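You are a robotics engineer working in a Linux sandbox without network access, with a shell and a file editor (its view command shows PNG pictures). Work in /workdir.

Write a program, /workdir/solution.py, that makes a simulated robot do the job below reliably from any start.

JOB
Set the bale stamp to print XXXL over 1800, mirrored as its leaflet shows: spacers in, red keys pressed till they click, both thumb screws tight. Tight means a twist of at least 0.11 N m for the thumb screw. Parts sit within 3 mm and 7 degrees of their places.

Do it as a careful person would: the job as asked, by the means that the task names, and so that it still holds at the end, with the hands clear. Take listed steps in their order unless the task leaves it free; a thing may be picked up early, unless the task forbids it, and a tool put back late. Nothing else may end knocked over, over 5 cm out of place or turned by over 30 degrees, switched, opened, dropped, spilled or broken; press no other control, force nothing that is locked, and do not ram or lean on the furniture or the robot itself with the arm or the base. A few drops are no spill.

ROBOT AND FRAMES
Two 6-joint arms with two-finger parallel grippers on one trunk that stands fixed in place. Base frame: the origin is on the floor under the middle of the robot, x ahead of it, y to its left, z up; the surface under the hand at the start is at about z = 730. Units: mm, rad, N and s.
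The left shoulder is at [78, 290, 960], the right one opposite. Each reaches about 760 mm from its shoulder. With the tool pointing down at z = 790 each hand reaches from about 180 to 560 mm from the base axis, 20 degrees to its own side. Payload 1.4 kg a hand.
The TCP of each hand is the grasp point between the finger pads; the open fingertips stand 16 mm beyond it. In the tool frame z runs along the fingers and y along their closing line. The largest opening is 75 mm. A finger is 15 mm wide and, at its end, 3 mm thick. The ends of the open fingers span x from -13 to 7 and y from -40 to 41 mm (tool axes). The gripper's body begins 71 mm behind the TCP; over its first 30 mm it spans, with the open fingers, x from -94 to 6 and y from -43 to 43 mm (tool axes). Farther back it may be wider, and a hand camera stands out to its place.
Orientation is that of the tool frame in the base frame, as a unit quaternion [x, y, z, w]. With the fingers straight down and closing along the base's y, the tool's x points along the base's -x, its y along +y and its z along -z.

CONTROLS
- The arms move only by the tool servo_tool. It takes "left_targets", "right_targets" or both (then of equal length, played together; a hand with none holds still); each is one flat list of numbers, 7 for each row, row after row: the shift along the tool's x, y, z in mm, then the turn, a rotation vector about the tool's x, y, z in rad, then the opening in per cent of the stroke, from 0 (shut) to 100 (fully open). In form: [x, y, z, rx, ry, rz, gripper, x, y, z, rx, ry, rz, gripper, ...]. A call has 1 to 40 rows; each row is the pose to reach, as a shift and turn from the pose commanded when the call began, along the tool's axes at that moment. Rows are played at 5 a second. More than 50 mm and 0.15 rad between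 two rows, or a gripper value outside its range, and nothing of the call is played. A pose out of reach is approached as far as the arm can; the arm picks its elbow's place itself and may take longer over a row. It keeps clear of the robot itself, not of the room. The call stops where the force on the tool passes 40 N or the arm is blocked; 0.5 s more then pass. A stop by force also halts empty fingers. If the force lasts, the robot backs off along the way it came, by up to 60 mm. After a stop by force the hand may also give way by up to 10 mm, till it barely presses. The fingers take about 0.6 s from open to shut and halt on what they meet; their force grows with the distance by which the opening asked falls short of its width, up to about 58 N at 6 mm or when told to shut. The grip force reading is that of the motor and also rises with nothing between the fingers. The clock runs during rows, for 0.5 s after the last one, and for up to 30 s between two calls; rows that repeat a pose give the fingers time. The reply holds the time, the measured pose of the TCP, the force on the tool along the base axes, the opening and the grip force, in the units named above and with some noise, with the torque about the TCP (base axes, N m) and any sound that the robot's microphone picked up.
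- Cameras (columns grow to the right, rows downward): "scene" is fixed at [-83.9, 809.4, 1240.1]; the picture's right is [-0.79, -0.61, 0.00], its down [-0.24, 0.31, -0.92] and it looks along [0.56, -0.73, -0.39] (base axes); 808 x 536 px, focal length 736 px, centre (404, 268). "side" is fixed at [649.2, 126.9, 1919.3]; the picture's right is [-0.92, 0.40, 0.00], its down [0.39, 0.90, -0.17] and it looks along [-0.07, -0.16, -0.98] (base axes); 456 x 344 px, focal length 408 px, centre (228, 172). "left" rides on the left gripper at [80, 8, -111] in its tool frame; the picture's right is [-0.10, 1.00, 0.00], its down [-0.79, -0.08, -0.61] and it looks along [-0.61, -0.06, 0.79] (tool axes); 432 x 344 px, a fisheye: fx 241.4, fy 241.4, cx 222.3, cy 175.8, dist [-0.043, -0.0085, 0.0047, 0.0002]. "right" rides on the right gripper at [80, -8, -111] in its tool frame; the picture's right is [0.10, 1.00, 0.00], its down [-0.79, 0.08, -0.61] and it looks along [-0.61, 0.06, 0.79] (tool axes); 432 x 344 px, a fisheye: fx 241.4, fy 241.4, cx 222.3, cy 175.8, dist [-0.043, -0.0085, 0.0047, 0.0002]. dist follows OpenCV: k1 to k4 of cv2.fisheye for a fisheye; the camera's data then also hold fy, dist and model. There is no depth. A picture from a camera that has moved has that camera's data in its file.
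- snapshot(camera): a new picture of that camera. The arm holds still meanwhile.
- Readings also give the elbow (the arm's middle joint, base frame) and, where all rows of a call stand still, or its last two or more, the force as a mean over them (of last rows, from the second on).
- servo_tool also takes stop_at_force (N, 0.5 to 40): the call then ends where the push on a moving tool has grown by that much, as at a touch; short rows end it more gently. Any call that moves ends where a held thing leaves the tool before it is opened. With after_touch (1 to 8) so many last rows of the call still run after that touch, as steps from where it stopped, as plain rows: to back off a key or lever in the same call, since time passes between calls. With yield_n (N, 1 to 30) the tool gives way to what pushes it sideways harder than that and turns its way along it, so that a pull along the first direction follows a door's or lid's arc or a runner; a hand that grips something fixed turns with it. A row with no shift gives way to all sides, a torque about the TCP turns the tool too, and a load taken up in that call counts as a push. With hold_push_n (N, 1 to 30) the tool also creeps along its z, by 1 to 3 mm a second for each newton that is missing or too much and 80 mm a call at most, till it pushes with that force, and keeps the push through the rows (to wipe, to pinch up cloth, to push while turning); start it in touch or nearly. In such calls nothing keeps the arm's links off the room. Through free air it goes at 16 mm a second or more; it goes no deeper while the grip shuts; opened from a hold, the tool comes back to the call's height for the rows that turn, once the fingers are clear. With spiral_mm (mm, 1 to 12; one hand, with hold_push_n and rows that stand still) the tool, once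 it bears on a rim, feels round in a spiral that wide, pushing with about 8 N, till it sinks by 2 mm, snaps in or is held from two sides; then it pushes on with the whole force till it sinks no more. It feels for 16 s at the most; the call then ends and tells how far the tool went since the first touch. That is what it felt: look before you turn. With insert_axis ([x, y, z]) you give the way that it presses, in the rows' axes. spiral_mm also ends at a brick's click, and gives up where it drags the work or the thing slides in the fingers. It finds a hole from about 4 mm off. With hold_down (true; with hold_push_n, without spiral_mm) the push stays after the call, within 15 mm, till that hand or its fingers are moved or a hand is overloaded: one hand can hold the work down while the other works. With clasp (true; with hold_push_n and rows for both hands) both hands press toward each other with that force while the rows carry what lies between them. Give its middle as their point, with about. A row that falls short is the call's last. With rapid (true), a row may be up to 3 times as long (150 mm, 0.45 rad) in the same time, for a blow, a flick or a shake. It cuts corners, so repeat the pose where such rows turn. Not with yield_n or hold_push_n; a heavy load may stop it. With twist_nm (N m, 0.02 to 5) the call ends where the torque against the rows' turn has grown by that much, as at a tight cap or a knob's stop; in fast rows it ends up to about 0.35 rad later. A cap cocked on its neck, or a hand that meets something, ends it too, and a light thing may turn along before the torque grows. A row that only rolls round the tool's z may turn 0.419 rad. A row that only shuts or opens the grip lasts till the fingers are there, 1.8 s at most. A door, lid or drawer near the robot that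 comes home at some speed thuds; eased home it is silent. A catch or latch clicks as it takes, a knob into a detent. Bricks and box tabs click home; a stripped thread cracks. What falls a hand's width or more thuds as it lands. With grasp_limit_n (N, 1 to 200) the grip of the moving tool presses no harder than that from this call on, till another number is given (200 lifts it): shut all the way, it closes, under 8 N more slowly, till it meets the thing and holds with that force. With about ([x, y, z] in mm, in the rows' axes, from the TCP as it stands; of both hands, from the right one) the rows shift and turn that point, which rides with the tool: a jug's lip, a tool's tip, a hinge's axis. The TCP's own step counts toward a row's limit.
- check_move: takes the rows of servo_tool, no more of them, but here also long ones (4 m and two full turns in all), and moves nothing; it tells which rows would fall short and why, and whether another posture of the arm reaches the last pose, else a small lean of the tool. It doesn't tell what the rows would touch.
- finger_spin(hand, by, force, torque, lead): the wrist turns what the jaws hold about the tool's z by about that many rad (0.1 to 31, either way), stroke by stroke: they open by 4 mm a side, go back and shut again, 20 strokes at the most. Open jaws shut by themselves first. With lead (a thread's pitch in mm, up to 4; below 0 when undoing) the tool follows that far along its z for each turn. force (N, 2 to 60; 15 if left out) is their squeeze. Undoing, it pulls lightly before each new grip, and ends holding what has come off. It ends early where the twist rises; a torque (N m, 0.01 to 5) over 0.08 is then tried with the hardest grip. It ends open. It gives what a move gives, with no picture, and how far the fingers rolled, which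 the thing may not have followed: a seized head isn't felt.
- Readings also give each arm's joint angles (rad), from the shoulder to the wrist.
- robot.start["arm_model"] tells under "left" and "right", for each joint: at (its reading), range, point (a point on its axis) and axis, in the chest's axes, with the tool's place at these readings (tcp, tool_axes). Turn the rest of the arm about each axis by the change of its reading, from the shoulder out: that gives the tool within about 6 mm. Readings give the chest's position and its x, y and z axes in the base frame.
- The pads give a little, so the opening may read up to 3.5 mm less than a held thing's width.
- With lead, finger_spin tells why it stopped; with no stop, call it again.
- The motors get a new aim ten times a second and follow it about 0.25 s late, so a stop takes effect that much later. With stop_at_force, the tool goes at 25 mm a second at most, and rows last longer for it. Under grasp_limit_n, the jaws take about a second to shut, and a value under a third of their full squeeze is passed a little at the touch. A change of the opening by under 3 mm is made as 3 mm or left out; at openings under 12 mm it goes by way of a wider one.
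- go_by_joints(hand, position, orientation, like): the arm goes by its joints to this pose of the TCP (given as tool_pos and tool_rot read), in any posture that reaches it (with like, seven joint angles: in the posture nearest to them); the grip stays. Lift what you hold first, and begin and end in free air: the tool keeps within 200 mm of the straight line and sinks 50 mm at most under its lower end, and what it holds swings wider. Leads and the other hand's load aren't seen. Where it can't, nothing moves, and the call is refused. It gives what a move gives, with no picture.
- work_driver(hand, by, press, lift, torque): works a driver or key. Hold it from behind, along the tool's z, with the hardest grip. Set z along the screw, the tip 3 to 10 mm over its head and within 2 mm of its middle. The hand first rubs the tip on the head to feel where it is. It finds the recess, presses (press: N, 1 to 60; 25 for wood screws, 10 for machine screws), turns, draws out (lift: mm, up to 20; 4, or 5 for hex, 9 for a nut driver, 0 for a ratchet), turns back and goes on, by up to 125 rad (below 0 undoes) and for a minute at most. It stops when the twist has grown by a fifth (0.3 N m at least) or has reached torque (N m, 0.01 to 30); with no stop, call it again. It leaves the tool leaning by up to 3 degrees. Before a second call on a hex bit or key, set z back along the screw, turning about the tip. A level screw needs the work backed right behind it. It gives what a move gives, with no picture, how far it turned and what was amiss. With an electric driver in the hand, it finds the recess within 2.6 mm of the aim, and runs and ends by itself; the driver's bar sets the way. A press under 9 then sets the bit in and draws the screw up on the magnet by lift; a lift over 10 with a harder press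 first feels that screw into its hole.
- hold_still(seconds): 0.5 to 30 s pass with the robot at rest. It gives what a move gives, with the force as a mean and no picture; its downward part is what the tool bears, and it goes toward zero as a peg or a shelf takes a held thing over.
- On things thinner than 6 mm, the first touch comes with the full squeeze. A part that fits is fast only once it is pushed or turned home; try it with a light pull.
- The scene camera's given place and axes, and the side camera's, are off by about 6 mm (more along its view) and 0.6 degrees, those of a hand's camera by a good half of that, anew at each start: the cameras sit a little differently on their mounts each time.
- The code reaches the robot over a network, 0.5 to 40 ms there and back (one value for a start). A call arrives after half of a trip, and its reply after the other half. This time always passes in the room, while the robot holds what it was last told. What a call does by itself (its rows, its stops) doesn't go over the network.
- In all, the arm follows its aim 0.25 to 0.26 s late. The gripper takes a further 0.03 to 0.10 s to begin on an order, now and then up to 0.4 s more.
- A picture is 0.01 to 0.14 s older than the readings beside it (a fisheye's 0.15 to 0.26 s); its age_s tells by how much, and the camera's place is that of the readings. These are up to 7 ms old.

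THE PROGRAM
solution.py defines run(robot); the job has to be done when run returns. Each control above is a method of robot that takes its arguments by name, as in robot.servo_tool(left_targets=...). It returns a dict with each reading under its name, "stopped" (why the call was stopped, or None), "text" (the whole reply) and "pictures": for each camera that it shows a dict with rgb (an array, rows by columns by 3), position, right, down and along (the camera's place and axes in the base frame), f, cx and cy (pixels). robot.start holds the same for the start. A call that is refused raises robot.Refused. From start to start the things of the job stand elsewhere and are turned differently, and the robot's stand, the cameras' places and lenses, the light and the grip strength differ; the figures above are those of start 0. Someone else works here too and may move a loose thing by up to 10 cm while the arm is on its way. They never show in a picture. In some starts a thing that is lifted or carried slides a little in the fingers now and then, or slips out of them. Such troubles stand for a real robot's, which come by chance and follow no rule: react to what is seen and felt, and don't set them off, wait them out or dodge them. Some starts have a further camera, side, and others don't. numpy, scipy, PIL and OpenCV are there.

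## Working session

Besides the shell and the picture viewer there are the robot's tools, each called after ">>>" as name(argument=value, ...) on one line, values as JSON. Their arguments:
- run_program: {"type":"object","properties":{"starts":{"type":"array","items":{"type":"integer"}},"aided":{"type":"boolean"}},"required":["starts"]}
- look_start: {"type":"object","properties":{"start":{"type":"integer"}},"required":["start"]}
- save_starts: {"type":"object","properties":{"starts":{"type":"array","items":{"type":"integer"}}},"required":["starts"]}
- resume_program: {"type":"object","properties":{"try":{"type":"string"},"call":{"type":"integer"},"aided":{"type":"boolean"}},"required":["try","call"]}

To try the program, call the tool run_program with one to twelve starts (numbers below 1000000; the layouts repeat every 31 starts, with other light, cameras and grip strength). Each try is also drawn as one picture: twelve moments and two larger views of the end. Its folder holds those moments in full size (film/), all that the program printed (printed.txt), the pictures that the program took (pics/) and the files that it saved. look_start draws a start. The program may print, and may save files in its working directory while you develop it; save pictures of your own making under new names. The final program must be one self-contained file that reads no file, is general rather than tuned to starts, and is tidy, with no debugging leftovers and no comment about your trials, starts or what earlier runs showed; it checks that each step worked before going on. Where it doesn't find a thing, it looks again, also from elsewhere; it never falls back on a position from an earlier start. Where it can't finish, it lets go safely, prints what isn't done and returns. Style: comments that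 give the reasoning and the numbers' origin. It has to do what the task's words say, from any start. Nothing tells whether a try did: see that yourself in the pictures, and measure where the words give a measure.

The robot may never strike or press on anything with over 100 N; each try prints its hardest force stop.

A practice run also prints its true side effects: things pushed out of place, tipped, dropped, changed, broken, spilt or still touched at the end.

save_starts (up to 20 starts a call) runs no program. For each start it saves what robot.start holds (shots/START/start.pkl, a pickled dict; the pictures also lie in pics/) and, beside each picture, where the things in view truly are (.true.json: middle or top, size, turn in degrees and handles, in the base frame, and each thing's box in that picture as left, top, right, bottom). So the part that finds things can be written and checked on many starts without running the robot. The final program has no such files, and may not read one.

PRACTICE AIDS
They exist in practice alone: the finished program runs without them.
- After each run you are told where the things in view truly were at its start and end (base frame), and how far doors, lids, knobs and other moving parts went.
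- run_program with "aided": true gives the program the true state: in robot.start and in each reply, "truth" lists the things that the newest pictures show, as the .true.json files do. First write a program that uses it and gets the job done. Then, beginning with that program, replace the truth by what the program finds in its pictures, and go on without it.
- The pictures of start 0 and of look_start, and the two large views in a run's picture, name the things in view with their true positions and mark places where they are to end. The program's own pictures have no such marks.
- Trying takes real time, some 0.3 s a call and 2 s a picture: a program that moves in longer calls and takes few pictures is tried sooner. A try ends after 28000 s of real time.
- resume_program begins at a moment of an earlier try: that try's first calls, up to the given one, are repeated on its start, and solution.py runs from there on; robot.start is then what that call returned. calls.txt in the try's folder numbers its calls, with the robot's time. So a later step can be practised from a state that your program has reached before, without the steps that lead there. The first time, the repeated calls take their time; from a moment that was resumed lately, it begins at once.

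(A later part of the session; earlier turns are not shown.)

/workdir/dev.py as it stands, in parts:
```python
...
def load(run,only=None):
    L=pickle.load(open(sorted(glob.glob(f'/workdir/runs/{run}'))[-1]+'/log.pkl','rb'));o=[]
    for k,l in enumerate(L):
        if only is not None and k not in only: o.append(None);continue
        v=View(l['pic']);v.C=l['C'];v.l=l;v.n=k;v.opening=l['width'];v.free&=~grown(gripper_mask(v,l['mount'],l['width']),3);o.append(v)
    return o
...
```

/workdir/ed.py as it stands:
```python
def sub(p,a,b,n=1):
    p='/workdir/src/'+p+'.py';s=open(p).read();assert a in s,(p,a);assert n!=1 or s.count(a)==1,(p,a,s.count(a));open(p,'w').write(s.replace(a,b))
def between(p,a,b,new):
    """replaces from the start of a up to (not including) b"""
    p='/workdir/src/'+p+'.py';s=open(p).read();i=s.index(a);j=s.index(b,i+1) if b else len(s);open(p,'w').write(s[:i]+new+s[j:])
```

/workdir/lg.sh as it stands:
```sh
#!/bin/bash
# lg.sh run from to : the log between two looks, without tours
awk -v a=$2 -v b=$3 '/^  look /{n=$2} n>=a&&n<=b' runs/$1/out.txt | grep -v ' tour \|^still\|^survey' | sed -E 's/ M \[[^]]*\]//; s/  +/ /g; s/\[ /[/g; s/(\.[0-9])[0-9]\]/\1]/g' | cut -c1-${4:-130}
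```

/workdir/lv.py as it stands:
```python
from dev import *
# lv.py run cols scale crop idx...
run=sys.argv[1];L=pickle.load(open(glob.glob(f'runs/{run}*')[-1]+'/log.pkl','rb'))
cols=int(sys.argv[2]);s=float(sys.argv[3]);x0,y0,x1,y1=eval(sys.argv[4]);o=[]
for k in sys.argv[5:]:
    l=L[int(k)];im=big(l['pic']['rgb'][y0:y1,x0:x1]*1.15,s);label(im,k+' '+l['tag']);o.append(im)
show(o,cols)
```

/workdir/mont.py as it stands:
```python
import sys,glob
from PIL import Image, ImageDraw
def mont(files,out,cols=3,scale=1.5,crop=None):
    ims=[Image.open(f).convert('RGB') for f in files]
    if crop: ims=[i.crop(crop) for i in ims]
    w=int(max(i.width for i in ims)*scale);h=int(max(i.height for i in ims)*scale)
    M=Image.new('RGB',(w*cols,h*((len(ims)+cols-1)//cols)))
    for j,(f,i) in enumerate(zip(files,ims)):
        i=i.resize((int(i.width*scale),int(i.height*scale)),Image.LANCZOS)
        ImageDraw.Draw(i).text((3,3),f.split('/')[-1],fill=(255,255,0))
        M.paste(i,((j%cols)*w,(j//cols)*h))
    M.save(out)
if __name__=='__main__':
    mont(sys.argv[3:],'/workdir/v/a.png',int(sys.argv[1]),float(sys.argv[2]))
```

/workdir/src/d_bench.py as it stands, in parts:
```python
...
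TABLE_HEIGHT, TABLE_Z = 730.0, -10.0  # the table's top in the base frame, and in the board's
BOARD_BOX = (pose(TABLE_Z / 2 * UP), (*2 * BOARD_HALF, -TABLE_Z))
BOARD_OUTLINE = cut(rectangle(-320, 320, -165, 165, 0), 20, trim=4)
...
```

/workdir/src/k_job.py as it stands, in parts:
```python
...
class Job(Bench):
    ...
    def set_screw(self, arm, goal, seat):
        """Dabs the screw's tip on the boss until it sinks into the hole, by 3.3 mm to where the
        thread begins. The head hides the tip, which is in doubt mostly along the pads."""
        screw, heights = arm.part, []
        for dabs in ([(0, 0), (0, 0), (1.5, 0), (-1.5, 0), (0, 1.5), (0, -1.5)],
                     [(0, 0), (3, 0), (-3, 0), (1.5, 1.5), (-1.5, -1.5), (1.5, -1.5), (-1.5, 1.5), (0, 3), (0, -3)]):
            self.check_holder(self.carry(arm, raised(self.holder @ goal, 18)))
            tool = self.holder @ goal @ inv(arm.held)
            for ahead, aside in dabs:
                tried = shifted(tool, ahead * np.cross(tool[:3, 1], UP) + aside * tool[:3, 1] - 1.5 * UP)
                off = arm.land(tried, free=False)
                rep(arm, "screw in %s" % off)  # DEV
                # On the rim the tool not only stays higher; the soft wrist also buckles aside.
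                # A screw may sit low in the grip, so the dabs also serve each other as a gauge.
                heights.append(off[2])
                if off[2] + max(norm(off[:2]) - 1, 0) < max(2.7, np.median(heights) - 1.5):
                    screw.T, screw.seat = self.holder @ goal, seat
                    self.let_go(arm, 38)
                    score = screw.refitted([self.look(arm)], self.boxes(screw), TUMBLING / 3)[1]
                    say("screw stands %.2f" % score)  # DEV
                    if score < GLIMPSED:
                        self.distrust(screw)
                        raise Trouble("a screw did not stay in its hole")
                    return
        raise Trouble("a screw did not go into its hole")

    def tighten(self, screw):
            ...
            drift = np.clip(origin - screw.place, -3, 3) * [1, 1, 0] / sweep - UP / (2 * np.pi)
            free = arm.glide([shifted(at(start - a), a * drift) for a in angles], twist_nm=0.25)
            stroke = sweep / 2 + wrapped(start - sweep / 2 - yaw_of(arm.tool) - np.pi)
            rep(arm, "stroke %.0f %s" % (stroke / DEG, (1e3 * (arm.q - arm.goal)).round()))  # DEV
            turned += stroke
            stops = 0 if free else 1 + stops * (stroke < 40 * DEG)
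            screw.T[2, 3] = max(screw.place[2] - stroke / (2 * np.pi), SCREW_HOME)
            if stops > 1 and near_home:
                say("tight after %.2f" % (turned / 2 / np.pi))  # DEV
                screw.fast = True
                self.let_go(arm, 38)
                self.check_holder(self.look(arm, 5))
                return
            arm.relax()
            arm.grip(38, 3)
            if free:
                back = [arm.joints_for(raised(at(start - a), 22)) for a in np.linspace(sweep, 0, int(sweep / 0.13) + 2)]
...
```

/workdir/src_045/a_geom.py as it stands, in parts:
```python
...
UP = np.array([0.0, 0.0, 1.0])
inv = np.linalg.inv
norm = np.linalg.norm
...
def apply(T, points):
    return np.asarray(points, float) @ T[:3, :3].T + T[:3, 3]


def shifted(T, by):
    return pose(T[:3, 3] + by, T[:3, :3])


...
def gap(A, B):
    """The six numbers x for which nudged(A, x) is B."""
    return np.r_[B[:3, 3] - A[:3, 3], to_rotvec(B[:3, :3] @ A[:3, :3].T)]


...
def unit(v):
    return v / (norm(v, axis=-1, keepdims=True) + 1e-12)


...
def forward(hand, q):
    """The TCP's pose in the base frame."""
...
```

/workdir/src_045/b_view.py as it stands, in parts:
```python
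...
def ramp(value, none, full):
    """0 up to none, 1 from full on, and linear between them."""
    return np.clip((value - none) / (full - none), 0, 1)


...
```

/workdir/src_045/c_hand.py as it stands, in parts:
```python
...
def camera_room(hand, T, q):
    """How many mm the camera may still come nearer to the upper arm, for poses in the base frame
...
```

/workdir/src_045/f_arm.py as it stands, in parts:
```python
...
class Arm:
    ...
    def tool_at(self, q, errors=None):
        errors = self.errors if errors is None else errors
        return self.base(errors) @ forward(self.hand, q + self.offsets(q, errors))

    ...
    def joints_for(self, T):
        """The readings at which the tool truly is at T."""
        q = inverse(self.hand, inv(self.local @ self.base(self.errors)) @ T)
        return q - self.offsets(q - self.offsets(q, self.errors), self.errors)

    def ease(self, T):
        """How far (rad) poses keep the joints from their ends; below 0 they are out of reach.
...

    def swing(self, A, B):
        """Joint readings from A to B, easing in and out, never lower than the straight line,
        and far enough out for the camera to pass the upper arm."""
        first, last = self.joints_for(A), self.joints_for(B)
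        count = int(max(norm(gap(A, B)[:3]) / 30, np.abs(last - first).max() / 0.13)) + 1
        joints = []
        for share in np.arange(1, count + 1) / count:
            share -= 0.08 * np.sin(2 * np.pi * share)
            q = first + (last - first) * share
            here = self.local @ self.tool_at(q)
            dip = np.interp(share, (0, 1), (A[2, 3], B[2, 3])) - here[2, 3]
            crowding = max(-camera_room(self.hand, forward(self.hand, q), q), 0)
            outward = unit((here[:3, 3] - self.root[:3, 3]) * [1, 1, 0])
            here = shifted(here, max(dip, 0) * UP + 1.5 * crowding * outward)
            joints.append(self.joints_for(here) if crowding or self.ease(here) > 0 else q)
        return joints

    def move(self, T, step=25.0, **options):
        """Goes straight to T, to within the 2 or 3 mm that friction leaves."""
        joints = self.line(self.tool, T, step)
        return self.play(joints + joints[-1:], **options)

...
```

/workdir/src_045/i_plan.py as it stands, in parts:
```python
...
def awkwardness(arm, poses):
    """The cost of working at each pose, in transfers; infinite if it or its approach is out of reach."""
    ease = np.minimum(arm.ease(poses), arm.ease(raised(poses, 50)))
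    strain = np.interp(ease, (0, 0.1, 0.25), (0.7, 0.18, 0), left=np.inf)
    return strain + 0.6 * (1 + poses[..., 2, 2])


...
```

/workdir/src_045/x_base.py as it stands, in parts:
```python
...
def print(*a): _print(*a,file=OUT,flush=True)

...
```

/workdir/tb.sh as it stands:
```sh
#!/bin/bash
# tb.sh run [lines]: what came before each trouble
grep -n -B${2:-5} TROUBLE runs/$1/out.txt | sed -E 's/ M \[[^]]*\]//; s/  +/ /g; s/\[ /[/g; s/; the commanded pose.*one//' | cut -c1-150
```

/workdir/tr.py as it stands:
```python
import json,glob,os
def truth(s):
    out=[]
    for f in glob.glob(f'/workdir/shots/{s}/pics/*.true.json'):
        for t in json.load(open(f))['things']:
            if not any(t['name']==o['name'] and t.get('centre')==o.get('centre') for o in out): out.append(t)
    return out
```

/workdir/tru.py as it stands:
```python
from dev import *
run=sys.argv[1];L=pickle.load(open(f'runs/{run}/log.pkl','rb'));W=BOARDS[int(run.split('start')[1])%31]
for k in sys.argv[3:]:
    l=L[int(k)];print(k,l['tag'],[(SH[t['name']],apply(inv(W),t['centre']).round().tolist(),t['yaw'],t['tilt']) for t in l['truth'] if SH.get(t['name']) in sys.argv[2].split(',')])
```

View /workdir/runs/049_start143/film.png

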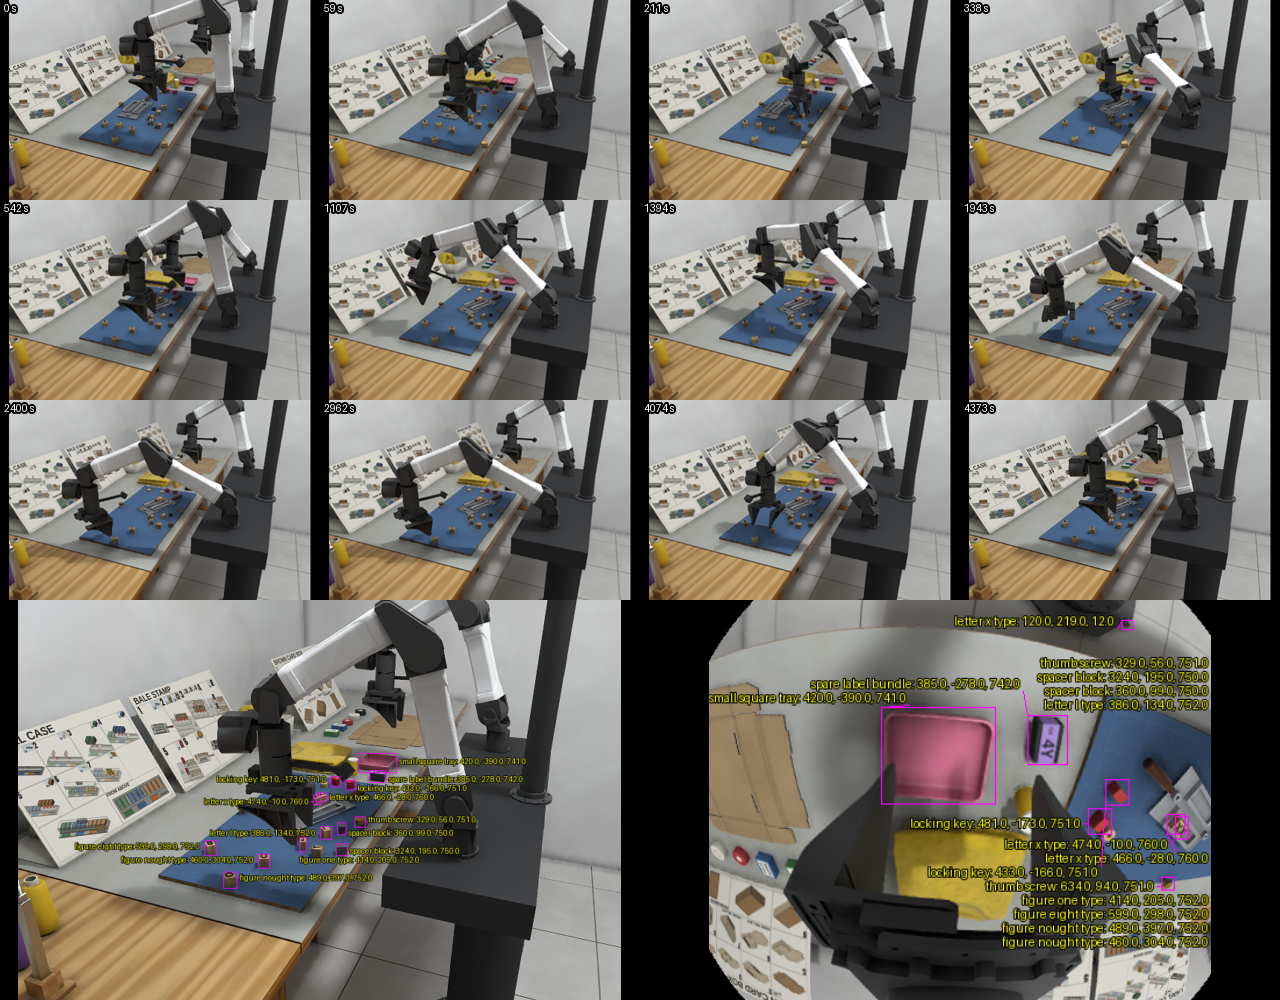

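```bash
cd /workdir; cat src/i_plan.py
```

```text
# ======================================================================================
# Planning the grips. A part goes into the holder in one transfer if some grip suits both
# ends. Otherwise it is put down on the way: to turn it, to pass it to the other hand, or
# to roll it onto another face by picking it up at one tilt and putting it down at another.
# ======================================================================================

PINCH = np.array([1.0, 0.0, 11.5])  # the middle of the pads' last 10 mm, in the tool frame
# Beyond these tilts the fingers' heel, or the camera, is lower than the fingertips.
TILTS = np.array([-36, -25, -12, 0, 12, 25, 38, 50, 53]) * DEG
SETTING_HEIGHT = WALL_TOP - PLATE_TOP + 1.5  # fingertips this far up a block clear the walls
HOVER = 40.0  # from this high over a grip, the camera sees the part between the fingers
GRIP_REACH = 680.0  # farther than this from an arm's root, few grips are left
OFF_MIDDLE = (0, -3, 3.5, -6, 6.5)  # how far ahead of a part's middle the pads may pinch it
QUARTER_TURNED = np.array([[np.argmax((TURNS * (rz(-k * np.pi / 2) @ R)).sum((1, 2))) for R in TURNS]
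                           for k in range(4)])

Slot = collections.namedtuple("Slot", "kind T")
Grip = collections.namedtuple("Grip", "cost arm tool opening width")
Transfer = collections.namedtuple("Transfer", "cost grip goal final")  # goal: the part's pose


def pinching(point, heading, tilt):
    """The tool's pose with its pinch over the point and its fingertips down to the point's level."""
    dip = 5 * np.cos(tilt) + 6 * abs(np.sin(tilt))
    return tool_pose(point + dip * UP, heading, tilt) @ pose(-PINCH)


PINCHINGS = np.array([[pinching(np.zeros(3), heading, tilt) for tilt in TILTS] for heading in HEADINGS])


def awkwardness(arm, poses):
    """The cost of working at each pose, in transfers; infinite if it or its approach is out of reach."""
    ease = np.minimum(arm.ease(poses), arm.ease(raised(poses, 50)))
    strain = np.interp(ease, (0, 0.1, 0.25), (0.7, 0.18, 0), left=np.inf)
    return strain + 0.6 * (1 + poses[..., 2, 2])


def twins(kind):
    """The turns about its z that leave a part of that kind looking the same."""
    count = {"L": 1, "1": 1, "wide": 4, "narrow": 4, "screw": len(HEADINGS)}.get(kind, 2)
    return np.array([pose(R=rz(2 * np.pi * k / count)) for k in range(count)])


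def grips(arms, part, heights):
    """All the ways to take hold of the part that are in reach and touch nothing else."""
    shape, R = part.shape, part.T[:3, :3]
    body = apply(part.T, shape.corners[:24])  # all of a block, or the head of a screw
    middle, foot = body.mean(0), apply(part.T, shape.corners)[:, 2].min()
    if not shape.round:
        axis = R[:, np.argmin(np.abs(R[2]))]
        skews = np.abs(wrapped(HEADINGS, np.pi / 2))
    elif abs(R[2, 2]) < 0.95:
        axis, skews = R[:, 2], np.abs(wrapped(HEADINGS, np.pi)) * 3
    else:
        axis, skews = R[:, 0], 0 * HEADINGS
    tools, costs = [], []
    for height, ahead in itertools.product((1.5, 2.5, 5, 8, SETTING_HEIGHT, 15, 19), OFF_MIDDLE):
        bite = body[:, 2].max() - foot - height
        if bite > 2.4:
            tool = pose([*middle[:2], foot + height], rz(np.arctan2(axis[1], axis[0]))) @ PINCHINGS
            tool[..., :3, 3] += ahead * np.cross(tool[..., :3, 1], UP)
            off_middle = norm(tool[..., :3, :] @ np.r_[PINCH, 1] - middle, axis=-1)
            # A grip on two corners is a last resort: the part may twist in it, and it shoots
            # out if one of them is off the pads.
            cornered = (skews > 0.1) * (0.9 + abs(ahead) / 3) + skews
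            cost = off_middle / (8 if shape.round else 40) + cornered[:, None]
            # Tilted far forward, the fingers reach down with a corner only, which may miss a round head.
            cost += 2 * ramp(bite - 2 * shape.round * ramp(TILTS, 0, 50 * DEG), 6, 4) + 0.2 * (height < 2)
            tools.append(tool[skews < 0.8].reshape(-1, 4, 4))
            costs.append(cost[skews < 0.8].ravel())
    tools, costs = np.vstack(tools), np.concatenate(costs)
    # A part that is hidden from the hovering camera has to be gripped blind.
    costs += heights.hides(middle, raised(tools, HOVER)[:, :3] @ MOUNT["left"][:, 3])
    widths = np.round(np.ptp(tools[:, :3, 1] @ body.T, axis=1))
    found = []
    for arm, width in itertools.product(arms, np.unique(widths)):
        cost = costs + awkwardness(arm, tools)
        for T in arm.failures:  # what did not work is tried in another way next time
            cost += ramp(norm((tools - T)[:, :3] * [30, 30, 30, 1], axis=(1, 2)), 40, 10)
        left = np.nonzero((widths == width) & np.isfinite(cost))[0]
        # The shutting fingers should not catch a neighbour as well.
        cost[left] += 2 * (heights.headroom(tools[left], hand_points(arm.hand, width - 6, 0)) < 0)
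        for play, spare, risk in ((5, 4, 0), (4, 1.5, 0.2), (2.2, 0.3, 0.7)):
            clear = heights.headroom(tools[left], hand_points(arm.hand, width + 2 * play, spare)) > 1
            found += [Grip(cost[i] + risk, arm, tools[i], width + 2 * play, width) for i in left[clear]]
            left = left[~clear]
    return found


def overhang(kind, tools):
    """How far short of its neighbour in the row a block stops because the fingers get there
    first, for the tool's poses in the block's frame. All blocks are about 22 mm high."""
    width, _, height = SHAPES[kind].size
    edges = np.array([(x, 0, z, 1) for z in np.arange(TIP_Z, -10, -1.0)
                      for x in (6.8, np.interp(-z, -FINGER[:, 0], FINGER[:, 1]))]).T
    below = tools[..., 2, :] @ edges < 22 - height / 2
    return np.where(below, tools[..., 0, :] @ edges - width / 2, 0).max(-1).clip(0)


def setting_costs(arm, slot, tools, heights):
    """The cost of setting a part into its slot with the tool at each of the poses."""
    cost, own = awkwardness(arm, tools), inv(slot.T) @ tools
    # Pressed down, the soft wrist buckles and the fingertips stray away from under it.
    stray = own[..., :2, :3] @ unit(WRIST_TO_TCP)
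    if slot.kind == "screw":
        cost[np.abs(own[..., 2, 1]) > 0.05] = np.inf
        cost += 0.5 * norm(stray, axis=-1)
    else:
        # The pads must hold a block by its depth: that lines it up with the channel.
        cost[np.abs(own[..., 1, 1]) < 0.998] = np.inf
        cost += 0.7 * np.maximum(-stray[..., 0], 0)  # toward the rest of the row it does no harm
        cost += (0.5 if slot.kind == "key" else 0.05) * overhang(slot.kind, own)
    usable = np.isfinite(cost)
    room = heights.headroom(tools[usable], hand_points(arm.hand, 32, 1.5))
    cost[usable] += np.where(room > 0.7, (0.4 if slot.kind == "key" else 0.1) * ramp(room, 3.5, 1), np.inf)
    return cost


def parking_costs(arms, heights, keep_off):
    """Free spots on the board, and the cost of each grip there, by arm, spot, heading and tilt."""
    spots = level_points(np.arange(-280, 281, 35), np.arange(-125, 126, 25)).reshape(-1, 3)
    around = spots[:, None] + np.vstack([circle((0, 0, 0), r, 20) for r in (0, 10, 20, 30)])
    spots = spots[np.maximum(heights.at(around), keep_off.at(around)).max(1) < 1]
    tools = np.array([pose(spot + 8 * UP) @ PINCHINGS for spot in spots])
    costs = np.array([awkwardness(arm, tools) for arm in arms])
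    for arm, cost in zip(arms, costs):
        usable = np.isfinite(cost)
        clear = heights.headroom(tools[usable], hand_points(arm.hand, 34, 5)) > 2
        cost[usable] += np.where(clear, 0, np.inf)
    return spots, costs


def costs_to_go(arms, kind, slot, parking, heights):
    """What it still costs to set a part that is put down, by spot, the hand's heading, and
    the part's turn (one of TURNS) relative to that heading. Found by value iteration."""
    shape = SHAPES[kind]
    upright, axis_across = TURNS[:, 2, 2] == 1, TURNS[:, 1, 2] != 0
    held = np.full((len(arms), len(TILTS), len(TURNS)), np.inf)
    for (a, arm), j, ahead in itertools.product(enumerate(arms), np.nonzero(upright)[0], OFF_MIDDLE):
        own = pose(R=TURNS[j].T) @ pose([ahead, 0, 15 - shape.size[2] / 2]) @ PINCHINGS[0]
        tools = (slot.T @ twins(kind))[:, None] @ own
        held[a, :, j] = np.minimum(held[a, :, j], setting_costs(arm, slot, tools, heights).min(0))
    for _ in range(5):
        pick = (parking[..., None] + held[:, None, None]).min((0, 3)) + 9 * shape.round * axis_across
        to_go = 1 + np.min([np.roll(pick, -6 * k, 1)[..., QUARTER_TURNED[k]] for k in range(4)], 0)
        if shape.round:
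            to_go[..., upright] += 1.5  # a screw that is stood on its tip may topple
        put = (parking[..., None] + to_go[:, :, None]).min((1, 2))
        for t, u, quarter in itertools.product(range(len(TILTS)), range(len(TILTS)), (-1, 0, 1)):
            rolled = [np.argmax((TURNS * (ry(quarter * np.pi / 2) @ R)).sum((1, 2))) for R in TURNS]
            slant = slant_cost(TILTS[t] - TILTS[u] - quarter * np.pi / 2)
            held[:, t] = np.minimum(held[:, t], put[:, u, rolled] + slant)
    return np.minimum(to_go, 9)


def slant_cost(angle):
    """The cost of letting go of a part at a slant; from up to 20 degrees it drops onto its face."""
    return np.where(np.abs(angle) < 20 * DEG, 0.5 * (angle / (20 * DEG)) ** 2, np.inf)


def plan_transfer(arms, part, slot, heights, keep_off=None):
    """The best next transfer of the part toward its slot, or None if it cannot be gripped.

    With a keep_off map the part is only to be put aside, somewhere off that map's heights."""
    options, best = grips(arms, part, heights), Transfer(np.inf, None, None, False)
    goals = slot.T @ twins(part.kind)
    for arm in arms if keep_off is None else []:
        own = [grip for grip in options if grip.arm is arm]
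        if own:
            tools = goals[:, None] @ (inv(part.T) @ [grip.tool for grip in own])
            cost = setting_costs(arm, slot, tools, heights) + [grip.cost for grip in own]
            k, i = np.unravel_index(cost.argmin(), cost.shape)
            if cost[k, i] < best.cost:
                best = Transfer(cost[k, i], own[i], goals[k], True)
    if options and best.cost > 1.2:
        spots, parking = parking_costs(arms, heights, keep_off or heights)
        to_go = costs_to_go(arms, part.kind, slot, parking, heights)
        # Near spots are better, but coming back to one may mean going round in circles.
        again = sum(norm(spots - stop, axis=1) < 30 for stop in part.stops)
        to_go += (norm(spots - part.place, axis=1) / 2000 + 0.3 * again)[:, None, None]
        best = best_detour(arms, part, options, spots, parking, to_go, heights, best)
    return best if best.grip else None


def best_detour(arms, part, options, spots, parking, to_go, heights, best):
    """The transfer to a parking spot that beats the best one so far, else that one."""
    @functools.cache
    def put_down(a, t, skew, j):
        cost = parking[a, :, :, t] + np.roll(to_go[..., j], -skew, 1)
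        return cost.min(), *np.unravel_index(cost.argmin(), cost.shape)

    skewed = np.array([rz(skew * HEADINGS[1]) @ TURNS for skew in range(6)])
    for grip in sorted(options, key=lambda grip: grip.cost):
        held = inv(grip.tool) @ part.T
        if part.shape.round:
            held = squared(held)
        for t in range(len(TILTS)) if grip.cost + to_go.min() < best.cost else []:
            traces = (skewed * (PINCHINGS[0, t] @ held)[:3, :3]).sum((2, 3))
            skew, j = np.unravel_index(traces.argmax(), traces.shape)
            cost, s, h = put_down(arms.index(grip.arm), t, skew, j)
            cost += grip.cost + slant_cost(np.arccos(min((traces.max() - 1) / 2, 1)))
            if cost < best.cost:
                goal = resting(part.shape, (PINCHINGS[h, t] @ held)[:3, :3], spots[s], 0)
                if heights.headroom(goal @ inv(held), hand_points(grip.arm.hand, grip.opening, 2)) > 1.5:
                    best = Transfer(cost, grip, goal @ inv(held) @ inv(grip.tool) @ part.T, False)
    return best


def plan_shove(arms, part, heights):
    """The arm and the tool's poses for pushing a part that lies too far off for a good grip
    sideways into reach, or None. The shut hand is rolled on its side, in which it can lie
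    flatter and reach 40 mm farther, and pushes with its fingers' straight front edge."""
    def excess(place):
        return max(min(norm((place - arm.true_root)[:2]) for arm in arms) - GRIP_REACH, 0)

    best, least, lengths = None, excess(part.place) - 5, np.arange(-12, 120, 3)
    for arm, heading, side, veer in itertools.product(arms, HEADINGS, (-1, 1), (0, 15 * DEG)):
        tool = (pose([*part.place[:2], part.foot], rz(heading)) @ tool_pose([9, 0, 6.5], 0, 58.5 * DEG)
                @ pose(R=rz(side * np.pi / 2)) @ pose([-6.8 - 11, 0, -TIP_Z]))  # touching a 22 mm block
        pushes = lengths[:, None] * (rz(side * veer) @ tool[:3, 0])
        tools = np.array([shifted(tool, push) for push in pushes])
        ahead = heights.at(part.place + pushes[:, None] + circle((0, 0, 0), 8, 12)).max(1)
        last = np.cumprod(np.isfinite(awkwardness(arm, tools)) & ((ahead < part.foot + 2) | (lengths < 0))
                          & (heights.headroom(tools, hand_points(arm.hand, 0, 1)) > 1)).sum() - 1
        if last > 8 and excess(part.place + pushes[last]) + lengths[last] / 50 < least:
            best, least = (arm, tools[:last + 1]), excess(part.place + pushes[last]) + lengths[last] / 50
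    return best


def between_pads(part, held, width):
    """The part's pose in the hand once the pads have centred it and squared it up, from its
    pose before and the width that they hold; None if the part cannot be that wide."""
    held, size = pose(held[:3, 3] * [1, 0, 1], held[:3, :3]), part.shape.size
    leeway = 3.8 if part.kind in STAND_INS else 1.5
    faces = [k for k in range(3) if abs(held[1, k]) > 0.55 and abs(size[k] - width) < leeway]
    if faces and not part.shape.round:
        normal = max((held[:3, k] * np.sign(held[1, k]) for k in faces), key=lambda normal: normal[1])
        axis = np.cross(normal, [0, 1, 0])
        return nudged(held, np.r_[0, 0, 0, unit(axis) * np.arcsin(norm(axis))])
    return held if abs(np.ptp(apply(held, part.shape.corners[:24])[:, 1]) - width) < 3 else None


def squared(held):
    """A round part's pose in the hand, spun so that its y lies along the closing line."""
    return held @ pose(R=rz(np.arctan2(-held[1, 0], held[1, 1])))
```

```bash
cd /workdir; cat > t76.py <<'E'
from dev import *
rows=[]
for d in sorted(glob.glob('runs/04[59]*/log.pkl')):
    run=d.split('/')[1];L=pickle.load(open(d,'rb'))
    for k in range(len(L)-1):
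        a,b=L[k],L[k+1]
        if a['tag']=='take' and b['tag']=='carry':
            h=a['cam'];s=np.linspace(0,1,30);P=np.array([(forward(h,a['q']+(b['q']-a['q'])*u)@b['held'][1])[:3,3] for u in s]);P=apply(inv(a['W']),P)
            A,B=(a['tool']@b['held'][1])[:3,3],(b['tool']@b['held'][1])[:3,3]
            P+=(A-P[0])*(1-s[:,None])+(B-P[-1])*s[:,None];line=A+(B-A)*s[:,None]
            rows.append((run,k,min(A[1],B[1]),P[:,1].min(),norm((P-line)[:,:2],axis=1).max(),(P-line)[:,2].max(),B[1],L[k+2]['tag']))
R=np.array([r[2:7] for r in rows]);print(len(R));print('bulge xy',np.percentile(R[:,2],(50,75,90,100)),'z',np.percentile(R[:,3],(50,75,90,100)))
print('miny<-150',(R[:,1]<-150).sum(),'<-200',(R[:,1]<-200).sum(),'line<-150',(R[:,0]<-150).sum())
print(collections.Counter(int(round(r[6]/25)*25) for r in rows if r[7]=='release'))
for r in rows:
    if r[3]<r[2]-15 and r[3]<-140: print(r[0],r[1],np.round(r[2:7]))
E
timeout 500 python t76.py
```

```text
270
bulge xy [20.37 33.66 45.69 64.29] z [ 0.62  3.03  8.88 28.16]
miny<-150 34 <-200 0 line<-150 32
Counter({-125: 29, -100: 20, -25: 10, 125: 7, -75: 7, 75: 4, 50: 3, 0: 3, 25: 2, -50: 1})
045_start118 36 [-127. -162.   40.    0. -126.]
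045_start128 94 [-125. -143.   22.    0. -124.]
045_start141 85 [-126. -155.   45.    6. -100.]
045_start145 70 [-126. -143.   24.    0. -125.]
```

```bash
cd /workdir; cat plansim.py; grep -n "def ramp" -A4 src/*.py
```

```text
from dev import *
import tr
class R: pass
def world(s):
    W=BOARDS[s%31];r=R();r.start=start(s);arms=[Arm(r,h,W) for h in SIDE];parts=[];rng=np.random.default_rng(s)
    for t in tr.truth(s):
        k=SH.get(t['name'])
        if k is None or k in '7M': continue
        p=apply(inv(W),t['centre']);yaw=t['yaw']*DEG-yaw_of(W);Rm=rz(yaw)
        if t['tilt']>170: Rm=Rm@rx(np.pi)
        elif t['tilt']>20:
            out=p[:2]-np.clip(p[:2],-BOARD_HALF,BOARD_HALF);a=np.arctan2(out[1],out[0]);a+=wrapped(yaw-a,np.pi/2)
            flat=k!='screw' and abs(2*(p[2]+10)-SHAPES[k].size[0])<abs(2*(p[2]+10)-22)
            Rm=rz(a)@ry(t['tilt']*DEG)@rz(np.pi*rng.integers(2)+(0 if flat else np.pi/2))
        parts.append(Part(k,resting(SHAPES[k],Rm,p,0 if p[2]>6 else -10),1))
    for k,p,y in(('7',(-126,-115),.5),('M',(-64,-50),.1),('stand',(245,100),0),('stand',(245,20),0)): parts.append(Part(k,resting(SHAPES[k],rz(y),p,0),1))
    fixed=clutter([],[]).add(pose([382,-22,17]),(30,30,55)).add(pose([378,-100,5]),(28,45,40)).add(pose([440,140,20]),(180,200,60)).add(inv(W)@pose([60,0,960])@SLAB[0],SLAB[1])
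    return arms,parts,fixed
def settle(p,t):
    if t.final: return t.goal
    R=t.goal[:3,:3];a=R[:,np.abs(R[2]).argmax()];a=a*np.sign(a[2]);c=np.cross(a,UP)
    return resting(p.shape,from_rotvec(unit(c)*np.arcsin(norm(c)))@R,t.goal[:3,3],0)
def sim(s):
    arms,parts,fixed=world(s);H=pose([0,60,0]);log=[];fx=parts[-4:];loose=parts[:-4]
    def hm(H,*wo):
        h=fixed.copy()
        for b in (holder_boxes(H) if H is not None else [])+[p.box for p in parts if p not in wo]: h.add(*b)
        return h
    way,block=plan_drag(arms,H,fx,loose);g=drag_grip(arms,way,hm(None,*block));H0=H;H=way[-1]
    log.append(f'H{gap(H0,H)[:2].round()}{yaw_of(H)/DEG:.0f} n{len(way)} g{g.cost:.1f}')
    slots=[]
    for r,row in enumerate(ROWS):
        x=55
        for i,k in enumerate(row):
            w=SHAPES[k].size;slots.append(({'spacer':1,'key':2}.get(k,0),Slot(k,H@pose([x-w[0]/2,ROW_Y[r],8+w[2]/2]))));x-=w[0]
    slots=[q for _,q in sorted(slots,key=lambda a:a[0])]+[Slot('screw',H@pose([x,0,SCREW_ENTERED])) for x in BOSS_X]
    keep=HeightMap()
    for T in way:
        for b in holder_boxes(T)[:2]: keep.add(*b)
    def tag(p,t): return f"{t.grip.arm.hand[0]}{np.degrees(np.arcsin(t.grip.tool[2,0]))*-1:.0f}"+('!' if t.grip.cost>.9 else '')
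    for p in block:
        t=plan_transfer(arms,p,[q for q in slots if q.kind==p.kind][0],hm(H0,p),keep)
        if t is None: log.append('NOCLEAR'+p.kind);continue
        p.T=settle(p,t);log.append('clear'+p.kind[0])
    n=0
    for q in slots:
        seq=''
        for it in range(7):
            c=[(plan_transfer(arms,p,q,hm(H,p)),p) for p in loose if p.kind==q.kind];c=[a for a in c if a[0]]
            if not c: seq+=' FAIL';break
            t,p=min(c,key=lambda a:a[0].cost);seq+=tag(p,t);p.T=settle(p,t);n+=1
            if t.final: loose.remove(p);break
        else: seq+=' LOOP'
        log.append(q.kind[:2]+':'+seq)
    print(s,n,' '.join(log),flush=True)
if __name__=='__main__':
    t0=time.time()
    for s in sys.argv[1:]: sim(int(s))
    print(time.time()-t0)
src/b_view.py:12:def ramp(value, none, full):
src/b_view.py-13-    """0 up to none, 1 from full on, and linear between them."""
src/b_view.py-14-    return np.clip((value - none) / (full - none), 0, 1)
src/b_view.py-15-
src/b_view.py-16-
```

```bash
cd /workdir; sed -i 's/seq+=tag(p,t);p.T=settle/seq+=tag(p,t)+("" if t.final else "@%.0f "%t.goal[1,3]);p.T=settle/' plansim.py; sed -i 's/inv(W)@pose(\[60,0,960\])@SLAB\[0\]/inv(W)@pose((ARM_ROOT["left"]+ARM_ROOT["right"])\/2)@SLAB[0]/' plansim.py
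(timeout 280 python plansim.py 4 17 19 25 > p_a1.txt 2>&1 & timeout 280 python plansim.py 28 21 23 5 > p_a2.txt 2>&1; wait)
python - <<'E'
from ed import *
sub('i_plan','''    costs = np.array([awkwardness(arm, tools) for arm in arms])
''','''    costs = np.array([awkwardness(arm, tools) for arm in arms])
    costs += 0.2 * ramp(spots[:, 1, None, None], SAFE_Y, -125)
''')
sub('d_bench','''BOARD_BOX = (''','''SAFE_Y = -75.0  # the table's front edge is 130 mm from here, more than a fallen part tumbles
BOARD_BOX = (''')
between('f_arm','    def swing(self','    def move(self','''    def swing(self, A, B):
        """Joint readings from A to B, easing in and out, never lower than the straight line,
        and far enough out for the camera to pass the upper arm. Nor is a held part swung out
        toward the table's edge."""
        first, last = self.joints_for(A), self.joints_for(B)
        count = int(max(norm(gap(A, B)[:3]) / 30, np.abs(last - first).max() / 0.13)) + 1
        joints = []
        for share in np.arange(1, count + 1) / count:
            share -= 0.08 * np.sin(2 * np.pi * share)
            q = first + (last - first) * share
            here, (_, y, z) = self.local @ self.tool_at(q), A[:3, 3] + share * gap(A, B)[:3]
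            crowding = max(-camera_room(self.hand, forward(self.hand, q), q), 0)
            outward = unit((here[:3, 3] - self.root[:3, 3]) * [1, 1, 0])
            here = shifted(here, max(z - here[2, 3], 0) * UP + 1.5 * crowding * outward)
            safer = shifted(here, [0, max(min(y, SAFE_Y) - here[1, 3], 0), 0])
            here = safer if self.part and self.ease(safer) > 0 else here
            joints.append(self.joints_for(here) if crowding or self.ease(here) > 0 else q)
        return joints

''')
E
(timeout 280 python plansim.py 4 17 19 25 > p_b1.txt 2>&1 & timeout 280 python plansim.py 28 21 23 5 > p_b2.txt 2>&1; wait); cat p_a1.txt p_a2.txt; echo; cat p_b1.txt p_b2.txt; grep -n "def gap" -A4 src/a_geom.py
```

```text
4 20 H[ 20. -20.]10 n3 g0.0 X:r12 X:l12 X:l-25@-125 l-36@-75 l12 L:l12 1:l12 8:l-25@-125 r50@-125 r0 0:l12 0:l38 sp:r25 sp:r0 ke:l25 ke:r0@-25 r-36@-25 r12 sc:l12 sc:r25
17 21 H[ 30. -30.]-10 n4 g0.0 X:l12 X:l12 X:l12 L:l-25@-75 l-12 1:l12 8:l-25@-125 r50@-125 r12 0:l12 0:l12 sp:l-12 sp:l-25@-125 r50@-125 l-12 ke:l-36! ke:r-25@-125 l50@-75 l0 sc:l12 sc:r25
19 16 H[  70. -100.]-20 n11 g0.0 clearX clearL clears X:r12 X:l12 X:l0@-125 l-36@-125 l0 L:l0 1:l12 8:l25 0:l0 0:l0 sp:l0 sp:l0 ke:r25 ke:r25 sc:l12 sc:l38
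25 17 H[ 30. -10.]-10 n4 g0.0 X:r12 X:l12 X:l-25@-125 l-36@-100 l12 L:l-36@-75 l-12 1:l12 8:l12 0:r12 0:l12 sp:l0 sp:l0 ke:l0 ke:l0 sc:l12 sc:l25
102.83166694641113
28 18 H[-20. -20.]0 n3 g0.0 X:l25 X:l25 X:l-25@-125 r50@-100 r0 L:l12 1:r0 8:l0@-125 r0 0:r0 0:l12 sp:r12 sp:r0 ke:r12 ke:r0 sc:r12 sc:r-25!@125 l53
21 26 H[  70. -130.]5 n15 g0.1 clears X:l25 X:l25 X:l0@75 l-36@75 l25 L:l0@-100 r0 1:r25 8:l-25@-100 r0 0:l0@0 l-36@-0 l12 0:l50@-125 r50@-125 r0 sp:r0 sp:l53@75 r50@25 r0 ke:r25 ke:r38!@50 l50@-100 r12 sc:r12 sc:r38
23 19 H[  70. -110.]-15 n12 g0.1 clears clear0 X:l25 X:l-25 X:l50@0 l-36@-0 l25 L:r12 1:l0@-125 l50@-125 r0 8:l12 0:r0 0:l38@50 l12 sp:r12 sp:l12 ke:l25 ke:r12 sc:r25 sc:r12
5 15 H[100. -50.]-25 n11 g0.0 X:l0 X:l0 X:l-25@-75 l0 L:l0 1:l12 8:l0 0:l0 0:l0 sp:l0 sp:r25 ke:l0 ke:l0 sc:l12 sc:l25
108.28026294708252

4 20 H[ 20. -20.]10 n3 g0.0 X:r12 X:l12 X:l-25@-75 l-36@-75 l12 L:l12 1:l12 8:l-25@-75 l50@-75 r0 0:l12 0:l38 sp:r25 sp:r0 ke:l25 ke:r0@-25 r-36@-25 r12 sc:l12 sc:r25
17 21 H[ 30. -30.]-10 n4 g0.0 X:l12 X:l12 X:l12 L:l-25@-75 l-12 1:l12 8:l-25@-75 l-36@-75 l12 0:l12 0:l12 sp:l-12 sp:l-25@-75 l50@-75 l-12 ke:l-36! ke:r-25@-75 r-25@-75 l0 sc:l12 sc:r25
19 16 H[  70. -100.]-20 n11 g0.0 clearX clearL clears X:l-12 X:l12 X:l0@-75 l-36@-75 l0 L:l0 1:l12 8:l25 0:l0 0:l0 sp:l0 sp:l0 ke:r25 ke:r25 sc:l12 sc:l38
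25 17 H[ 30. -10.]-10 n4 g0.0 X:r12 X:l12 X:l-25@-75 l-36@-75 l12 L:l-36@-75 l-12 1:l12 8:l12 0:r12 0:l12 sp:l0 sp:l0 ke:l0 ke:l0 sc:l12 sc:l25
66.59026169776917
28 18 H[-20. -20.]0 n3 g0.0 X:l25 X:l25 X:l-25@-75 l50@-75 r0 L:l12 1:r0 8:l0@-75 r0 0:r0 0:l12 sp:r12 sp:r0 ke:r12 ke:r0 sc:r12 sc:r-25!@125 l53
21 26 H[  70. -130.]5 n15 g0.1 clears X:l25 X:l25 X:l0@75 l-36@75 l25 L:l0@-75 l25 1:r25 8:l-25@-50 l25 0:l0@0 l-36@-0 l12 0:l50@-50 r50@25 r0 sp:r0 sp:l53@75 r50@25 r0 ke:r25 ke:r38!@25 l-36@25 r0 sc:r12 sc:r38
23 19 H[  70. -110.]-15 n12 g0.1 clears clear0 X:l25 X:l-25 X:l50@0 l-36@-0 l25 L:r12 1:l0@-75 l-36@-75 l12 8:l12 0:l12 0:l38@50 l12 sp:r12 sp:l12 ke:l25 ke:r12 sc:r25 sc:r12
5 15 H[100. -50.]-25 n11 g0.0 X:l0 X:l0 X:l-25@-75 l0 L:l0 1:l12 8:l0 0:l0 0:l0 sp:l0 sp:r25 ke:l0 ke:l0 sc:l12 sc:l25
70.53995323181152
85:def gap(A, B):
86-    """The six numbers x for which nudged(A, x) is B."""
87-    return np.r_[B[:3, 3] - A[:3, 3], to_rotvec(B[:3, :3] @ A[:3, :3].T)]
88-
89-
```

```bash
cd /workdir; ./tb.sh 049_start172 12 | sed -n 14,28p; ./tb.sh 049_start152 9 | head -11; ./tb.sh 049_start140 5; for r in runs/049*; do echo "$r: $(grep -E 'screw in|screw stands|TROUBLE.*screw|tight after' $r/out.txt | sed -E 's/ +screw in \[ *([^ ]+) +([^ ]+) +([^] ]+) *\] ([lr]).*/\4(\1 \2 \3)/; s/screw stands/S/; s/tight after/T/' | sed -E 's/(\.[0-9])[0-9]([ )])/\1\2/g' | tr '\n' ' ' | cut -c1-330)"; done
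```

```text
--
115- look 53 l take [-0.16 0.21 0.07] 0.78 0.00 [31.18 27.14 -0.76] 
116-refit [-5.98 -3.25 0. 0. 0. -0.04] 0.67
117- shut l 554.5 at [-280.68 -100.71 32.84] F [0.8, 0.5, 5.5] w 20.9
118- look 54 l carry [0.62 -0.38 0.33] 0.84 0.74 [31.24 27.48 -0.89] 
119-in hand [-1.00 0.46 0.49]
120- in [-7.52 -0.26 3.64] l 565.5 at [9.08 55.69 45.19] F [-1.1, 0.1, 0.0] w 20.9
121- slid [2.24 -2.37 3.2 ] 3 0.0 l 567.2 at [18.8 53.45 44.74] F [-1.6, 0.7, -0.2] w 20.9
122- down [1.2 -2.21 -1.48] l 568.3 at [17.88 53.63 40.07] F [0.1, 0.0, 3.9] w 20.9
123- look 55 l set_block [0.17 0.48 0.84] 0.83 0.72 [31.34 27.53 -0.86] 
124-stands L 0.22
125- look 56 l over_holder [-0.88 0.43 -0.11] 0.79 0.64 [31.67 27.53 -0.75] 
126-stands L 0.56
127:TROUBLE the L does not seem to stand in its channel 
--
276- look 99 l tighten [-0.46 0.22 0.49] 0.74 0.43 [-21.99 39.02 -0.08] 
277- stroke 179 [1. 4. -5. -4. 5. 14.] l 1095.9 at [-106.28 37.4 40.83] F [2.5, 0.3, 1.6] w 23.4
278- look 100 l tighten [-0.51 0.21 0.16] 0.74 0.44 [-22.02 38.74 -0.18] 
279- stroke 179 [-3. -2. 0. -5. -0. 8.] l 1118.1 at [-107.06 37.68 41.77] F [2.1, -0.1, 3.5] w 23.1
280- look 101 l tighten [-0.21 -0.24 0.02] 0.72 0.38 [-22.16 38.92 -0.27] 
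281- stroke 180 [-2. 0. 1. -11. 5. 3.] l 1139.5 at [-106.77 39.07 40.3 ] F [3.1, -0.2, 0.9] w 23.1
282- look 102 l tighten [-0.03 -0.49 0.1 ] 0.72 0.42 [-22.57 39.82 -0.77] 
283- stroke 179 [-2. 1. 1. -8. -2. 7.] l 1161.3 at [-106.64 39.06 39.16] F [0.7, -0.4, 0.1] w 23.1
284- look 103 l tighten [-0.83 0.02 -0.09] 0.74 0.40 [-23. 39.65 -0.99] 
285:TROUBLE the holder is not where it was 
--
249-stands 0 0.95
250-transfer key [72.02 -102.06 10.75] [-0. 0. 1.] right 0.23 True tilt 0 [27.77 -59.21 18.75] [0. 0. 1.]
251-gone? key [72.02 -102.06 10.75] 0.0 1.0
252- look 74 r take [0.58 0.86 -0.07] 0.85 0.70 [60.7 -14.51 23.57] STALE
253-refit [-0.96 2.13 0. 0. 0. -0.47] 0.05
254:TROUBLE the key could not be gripped as it was seen 
runs/049_start139: l(-1.6 -2.7 3.3) l(-2.0 -3.3 3.1) l(-0.0 -0.5 1.2) S 0.62 T 6.01 r(0.0 -0. 1.5) S 0.59 T 6.00 
runs/049_start140: r(2.3 -2.8 3.0) r(0.4 0.0 1.1) S 0.61 T 6.04 r(1.7 -3.2 3.7) r(0.4 0.1 2.2) S 0.62 T 6.00 
runs/049_start142: l(-1.3 -2.5 3.7) l(-2.3 -3.3 3.8) l(-0.9 -0.6 1.6) S 0.61 T 6.03 r(-2.4 0.9 3.7) r(-0.3 -1.7 0.5) S 0.50 T 6.02 
runs/049_start143: 
runs/049_start147: r(1.7 -1.3 4.2) r(2.5 -1.7 4.3) r(2.7 -2.3 4.1) r(3.1 -2.0 4.5) r(1.3 -1.3 4.2) r(2.0 -2.2 4.3) r(2.8 -2.8 3.2) r(0.8 0.7 3.3) r(0.3 0.1 3.3) r(0.3 -0.1 2.7) r(1.1 -1.6 3.) r(-0.2 -0.0 2.2) S 0.68 T 6.00 r(0.0 0.1 1.4) S 0.65 T 6.00 
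runs/049_start152: l(-0.9 -2.9 4.) l(0.6 -0.5 1.4) S 0.55 T 2.54 r(-0.4 -0. 0.6) S 0.59 T 6.00 
runs/049_start159: l(0.4 -0.1 1.5) S 0.64 T 6.02 r(-0.5 -0.2 1.7) S 0.68 T 5.99 
runs/049_start172: l(-0.1 -0.2 1.9) S 0.60 T 6.04 r(0.9 0.0 1.5) S 0.70 T 6.02 
```

```bash
cd /workdir; python lv.py 049_start172 3 1 0,0,432,344 53 55 56; python tru.py 049_start172 L 53 55 56; ./lg.sh 049_start172 57 100 110 | grep -E "transfer|stands" | head -30; python lv.py 049_start152 1 1 0,0,432,344 103 >/dev/null; cp v/a.png v/b.png; python lv.py 049_start172 3 1 0,0,432,344 53 55 56; python mont.py 2 1 v/a.png v/b.png 2>/dev/null; ls -t v | head -3; ./lg.sh 049_start152 93 104 100 | grep look
```

```text
53 take [('L', [-280.0, -101.0, 12.0], 45.0, 180)]
55 set_block [('L', [16.0, 56.0, 20.0], -91.0, 180)]
56 over_holder [('L', [16.0, 56.0, 20.0], -91.0, 180)]
transfer narrow [15.07 55.32 19. ] [-0.06 -1. 0. ] left 2.62 False tilt 0 [0. 125. 11.] [-0.5 -0.87 0. ]
transfer narrow [0.83 129.62 11. ] [0.49 0.87 0. ] left 2.46 False tilt 12 [-35. 125. 11.] [1. 0. -0.]
transfer wide [-176.38 -194.63 0.5 ] [-0.47 -0.88 0. ] left 2.71 False tilt -25 [-175. -125. 10.5] [0.97 0.26 
transfer narrow [-36.59 125.73 13. ] [0. 0. -1.] left 2.81 False tilt 50 [35. 125. 11.7] [0.96 -0.26 -0.0]
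transfer L [34.13 126.76 11. ] [0.96 -0.26 0. ] right 1.57 False tilt 50 [175. -50. 12.7] [-0.06 -0.03 1. ]
a.png
b.png
c.png
 look 93 l take [-0.62 0.42 0.0] 0.84 0.65 [-21.3 36.93 0.7] 
 look 94 l carry [0.15 -0.23 0.3] 0.86 0.58 [-21.48 37.21 0.5] 
 look 95 l set_screw [-0.54 0.18 0.3] 0.86 0.60 [-20.94 37.08 0.6] 
 look 96 l tighten [-1.22 0.03 0.2] 0.78 0.45 [-20.58 37.35 0.6] 
 look 97 l tighten [-0.4 -0.06 -0.1] 0.72 0.45 [-20.48 37.9 0.5] 
 look 98 l tighten [-0.41 0.06 0.0] 0.75 0.43 [-21.43 38.9 0.0] 
 look 99 l tighten [-0.46 0.22 0.4] 0.74 0.43 [-21.99 39.02 -0.0] 
 look 100 l tighten [-0.51 0.21 0.1] 0.74 0.44 [-22.02 38.74 -0.1] 
 look 101 l tighten [-0.21 -0.24 0.0] 0.72 0.38 [-22.16 38.92 -0.2] 
 look 102 l tighten [-0.03 -0.49 0.1 ] 0.72 0.42 [-22.57 39.82 -0.7] 
 look 103 l tighten [-0.83 0.02 -0.0] 0.74 0.40 [-23. 39.65 -0.9] 
```

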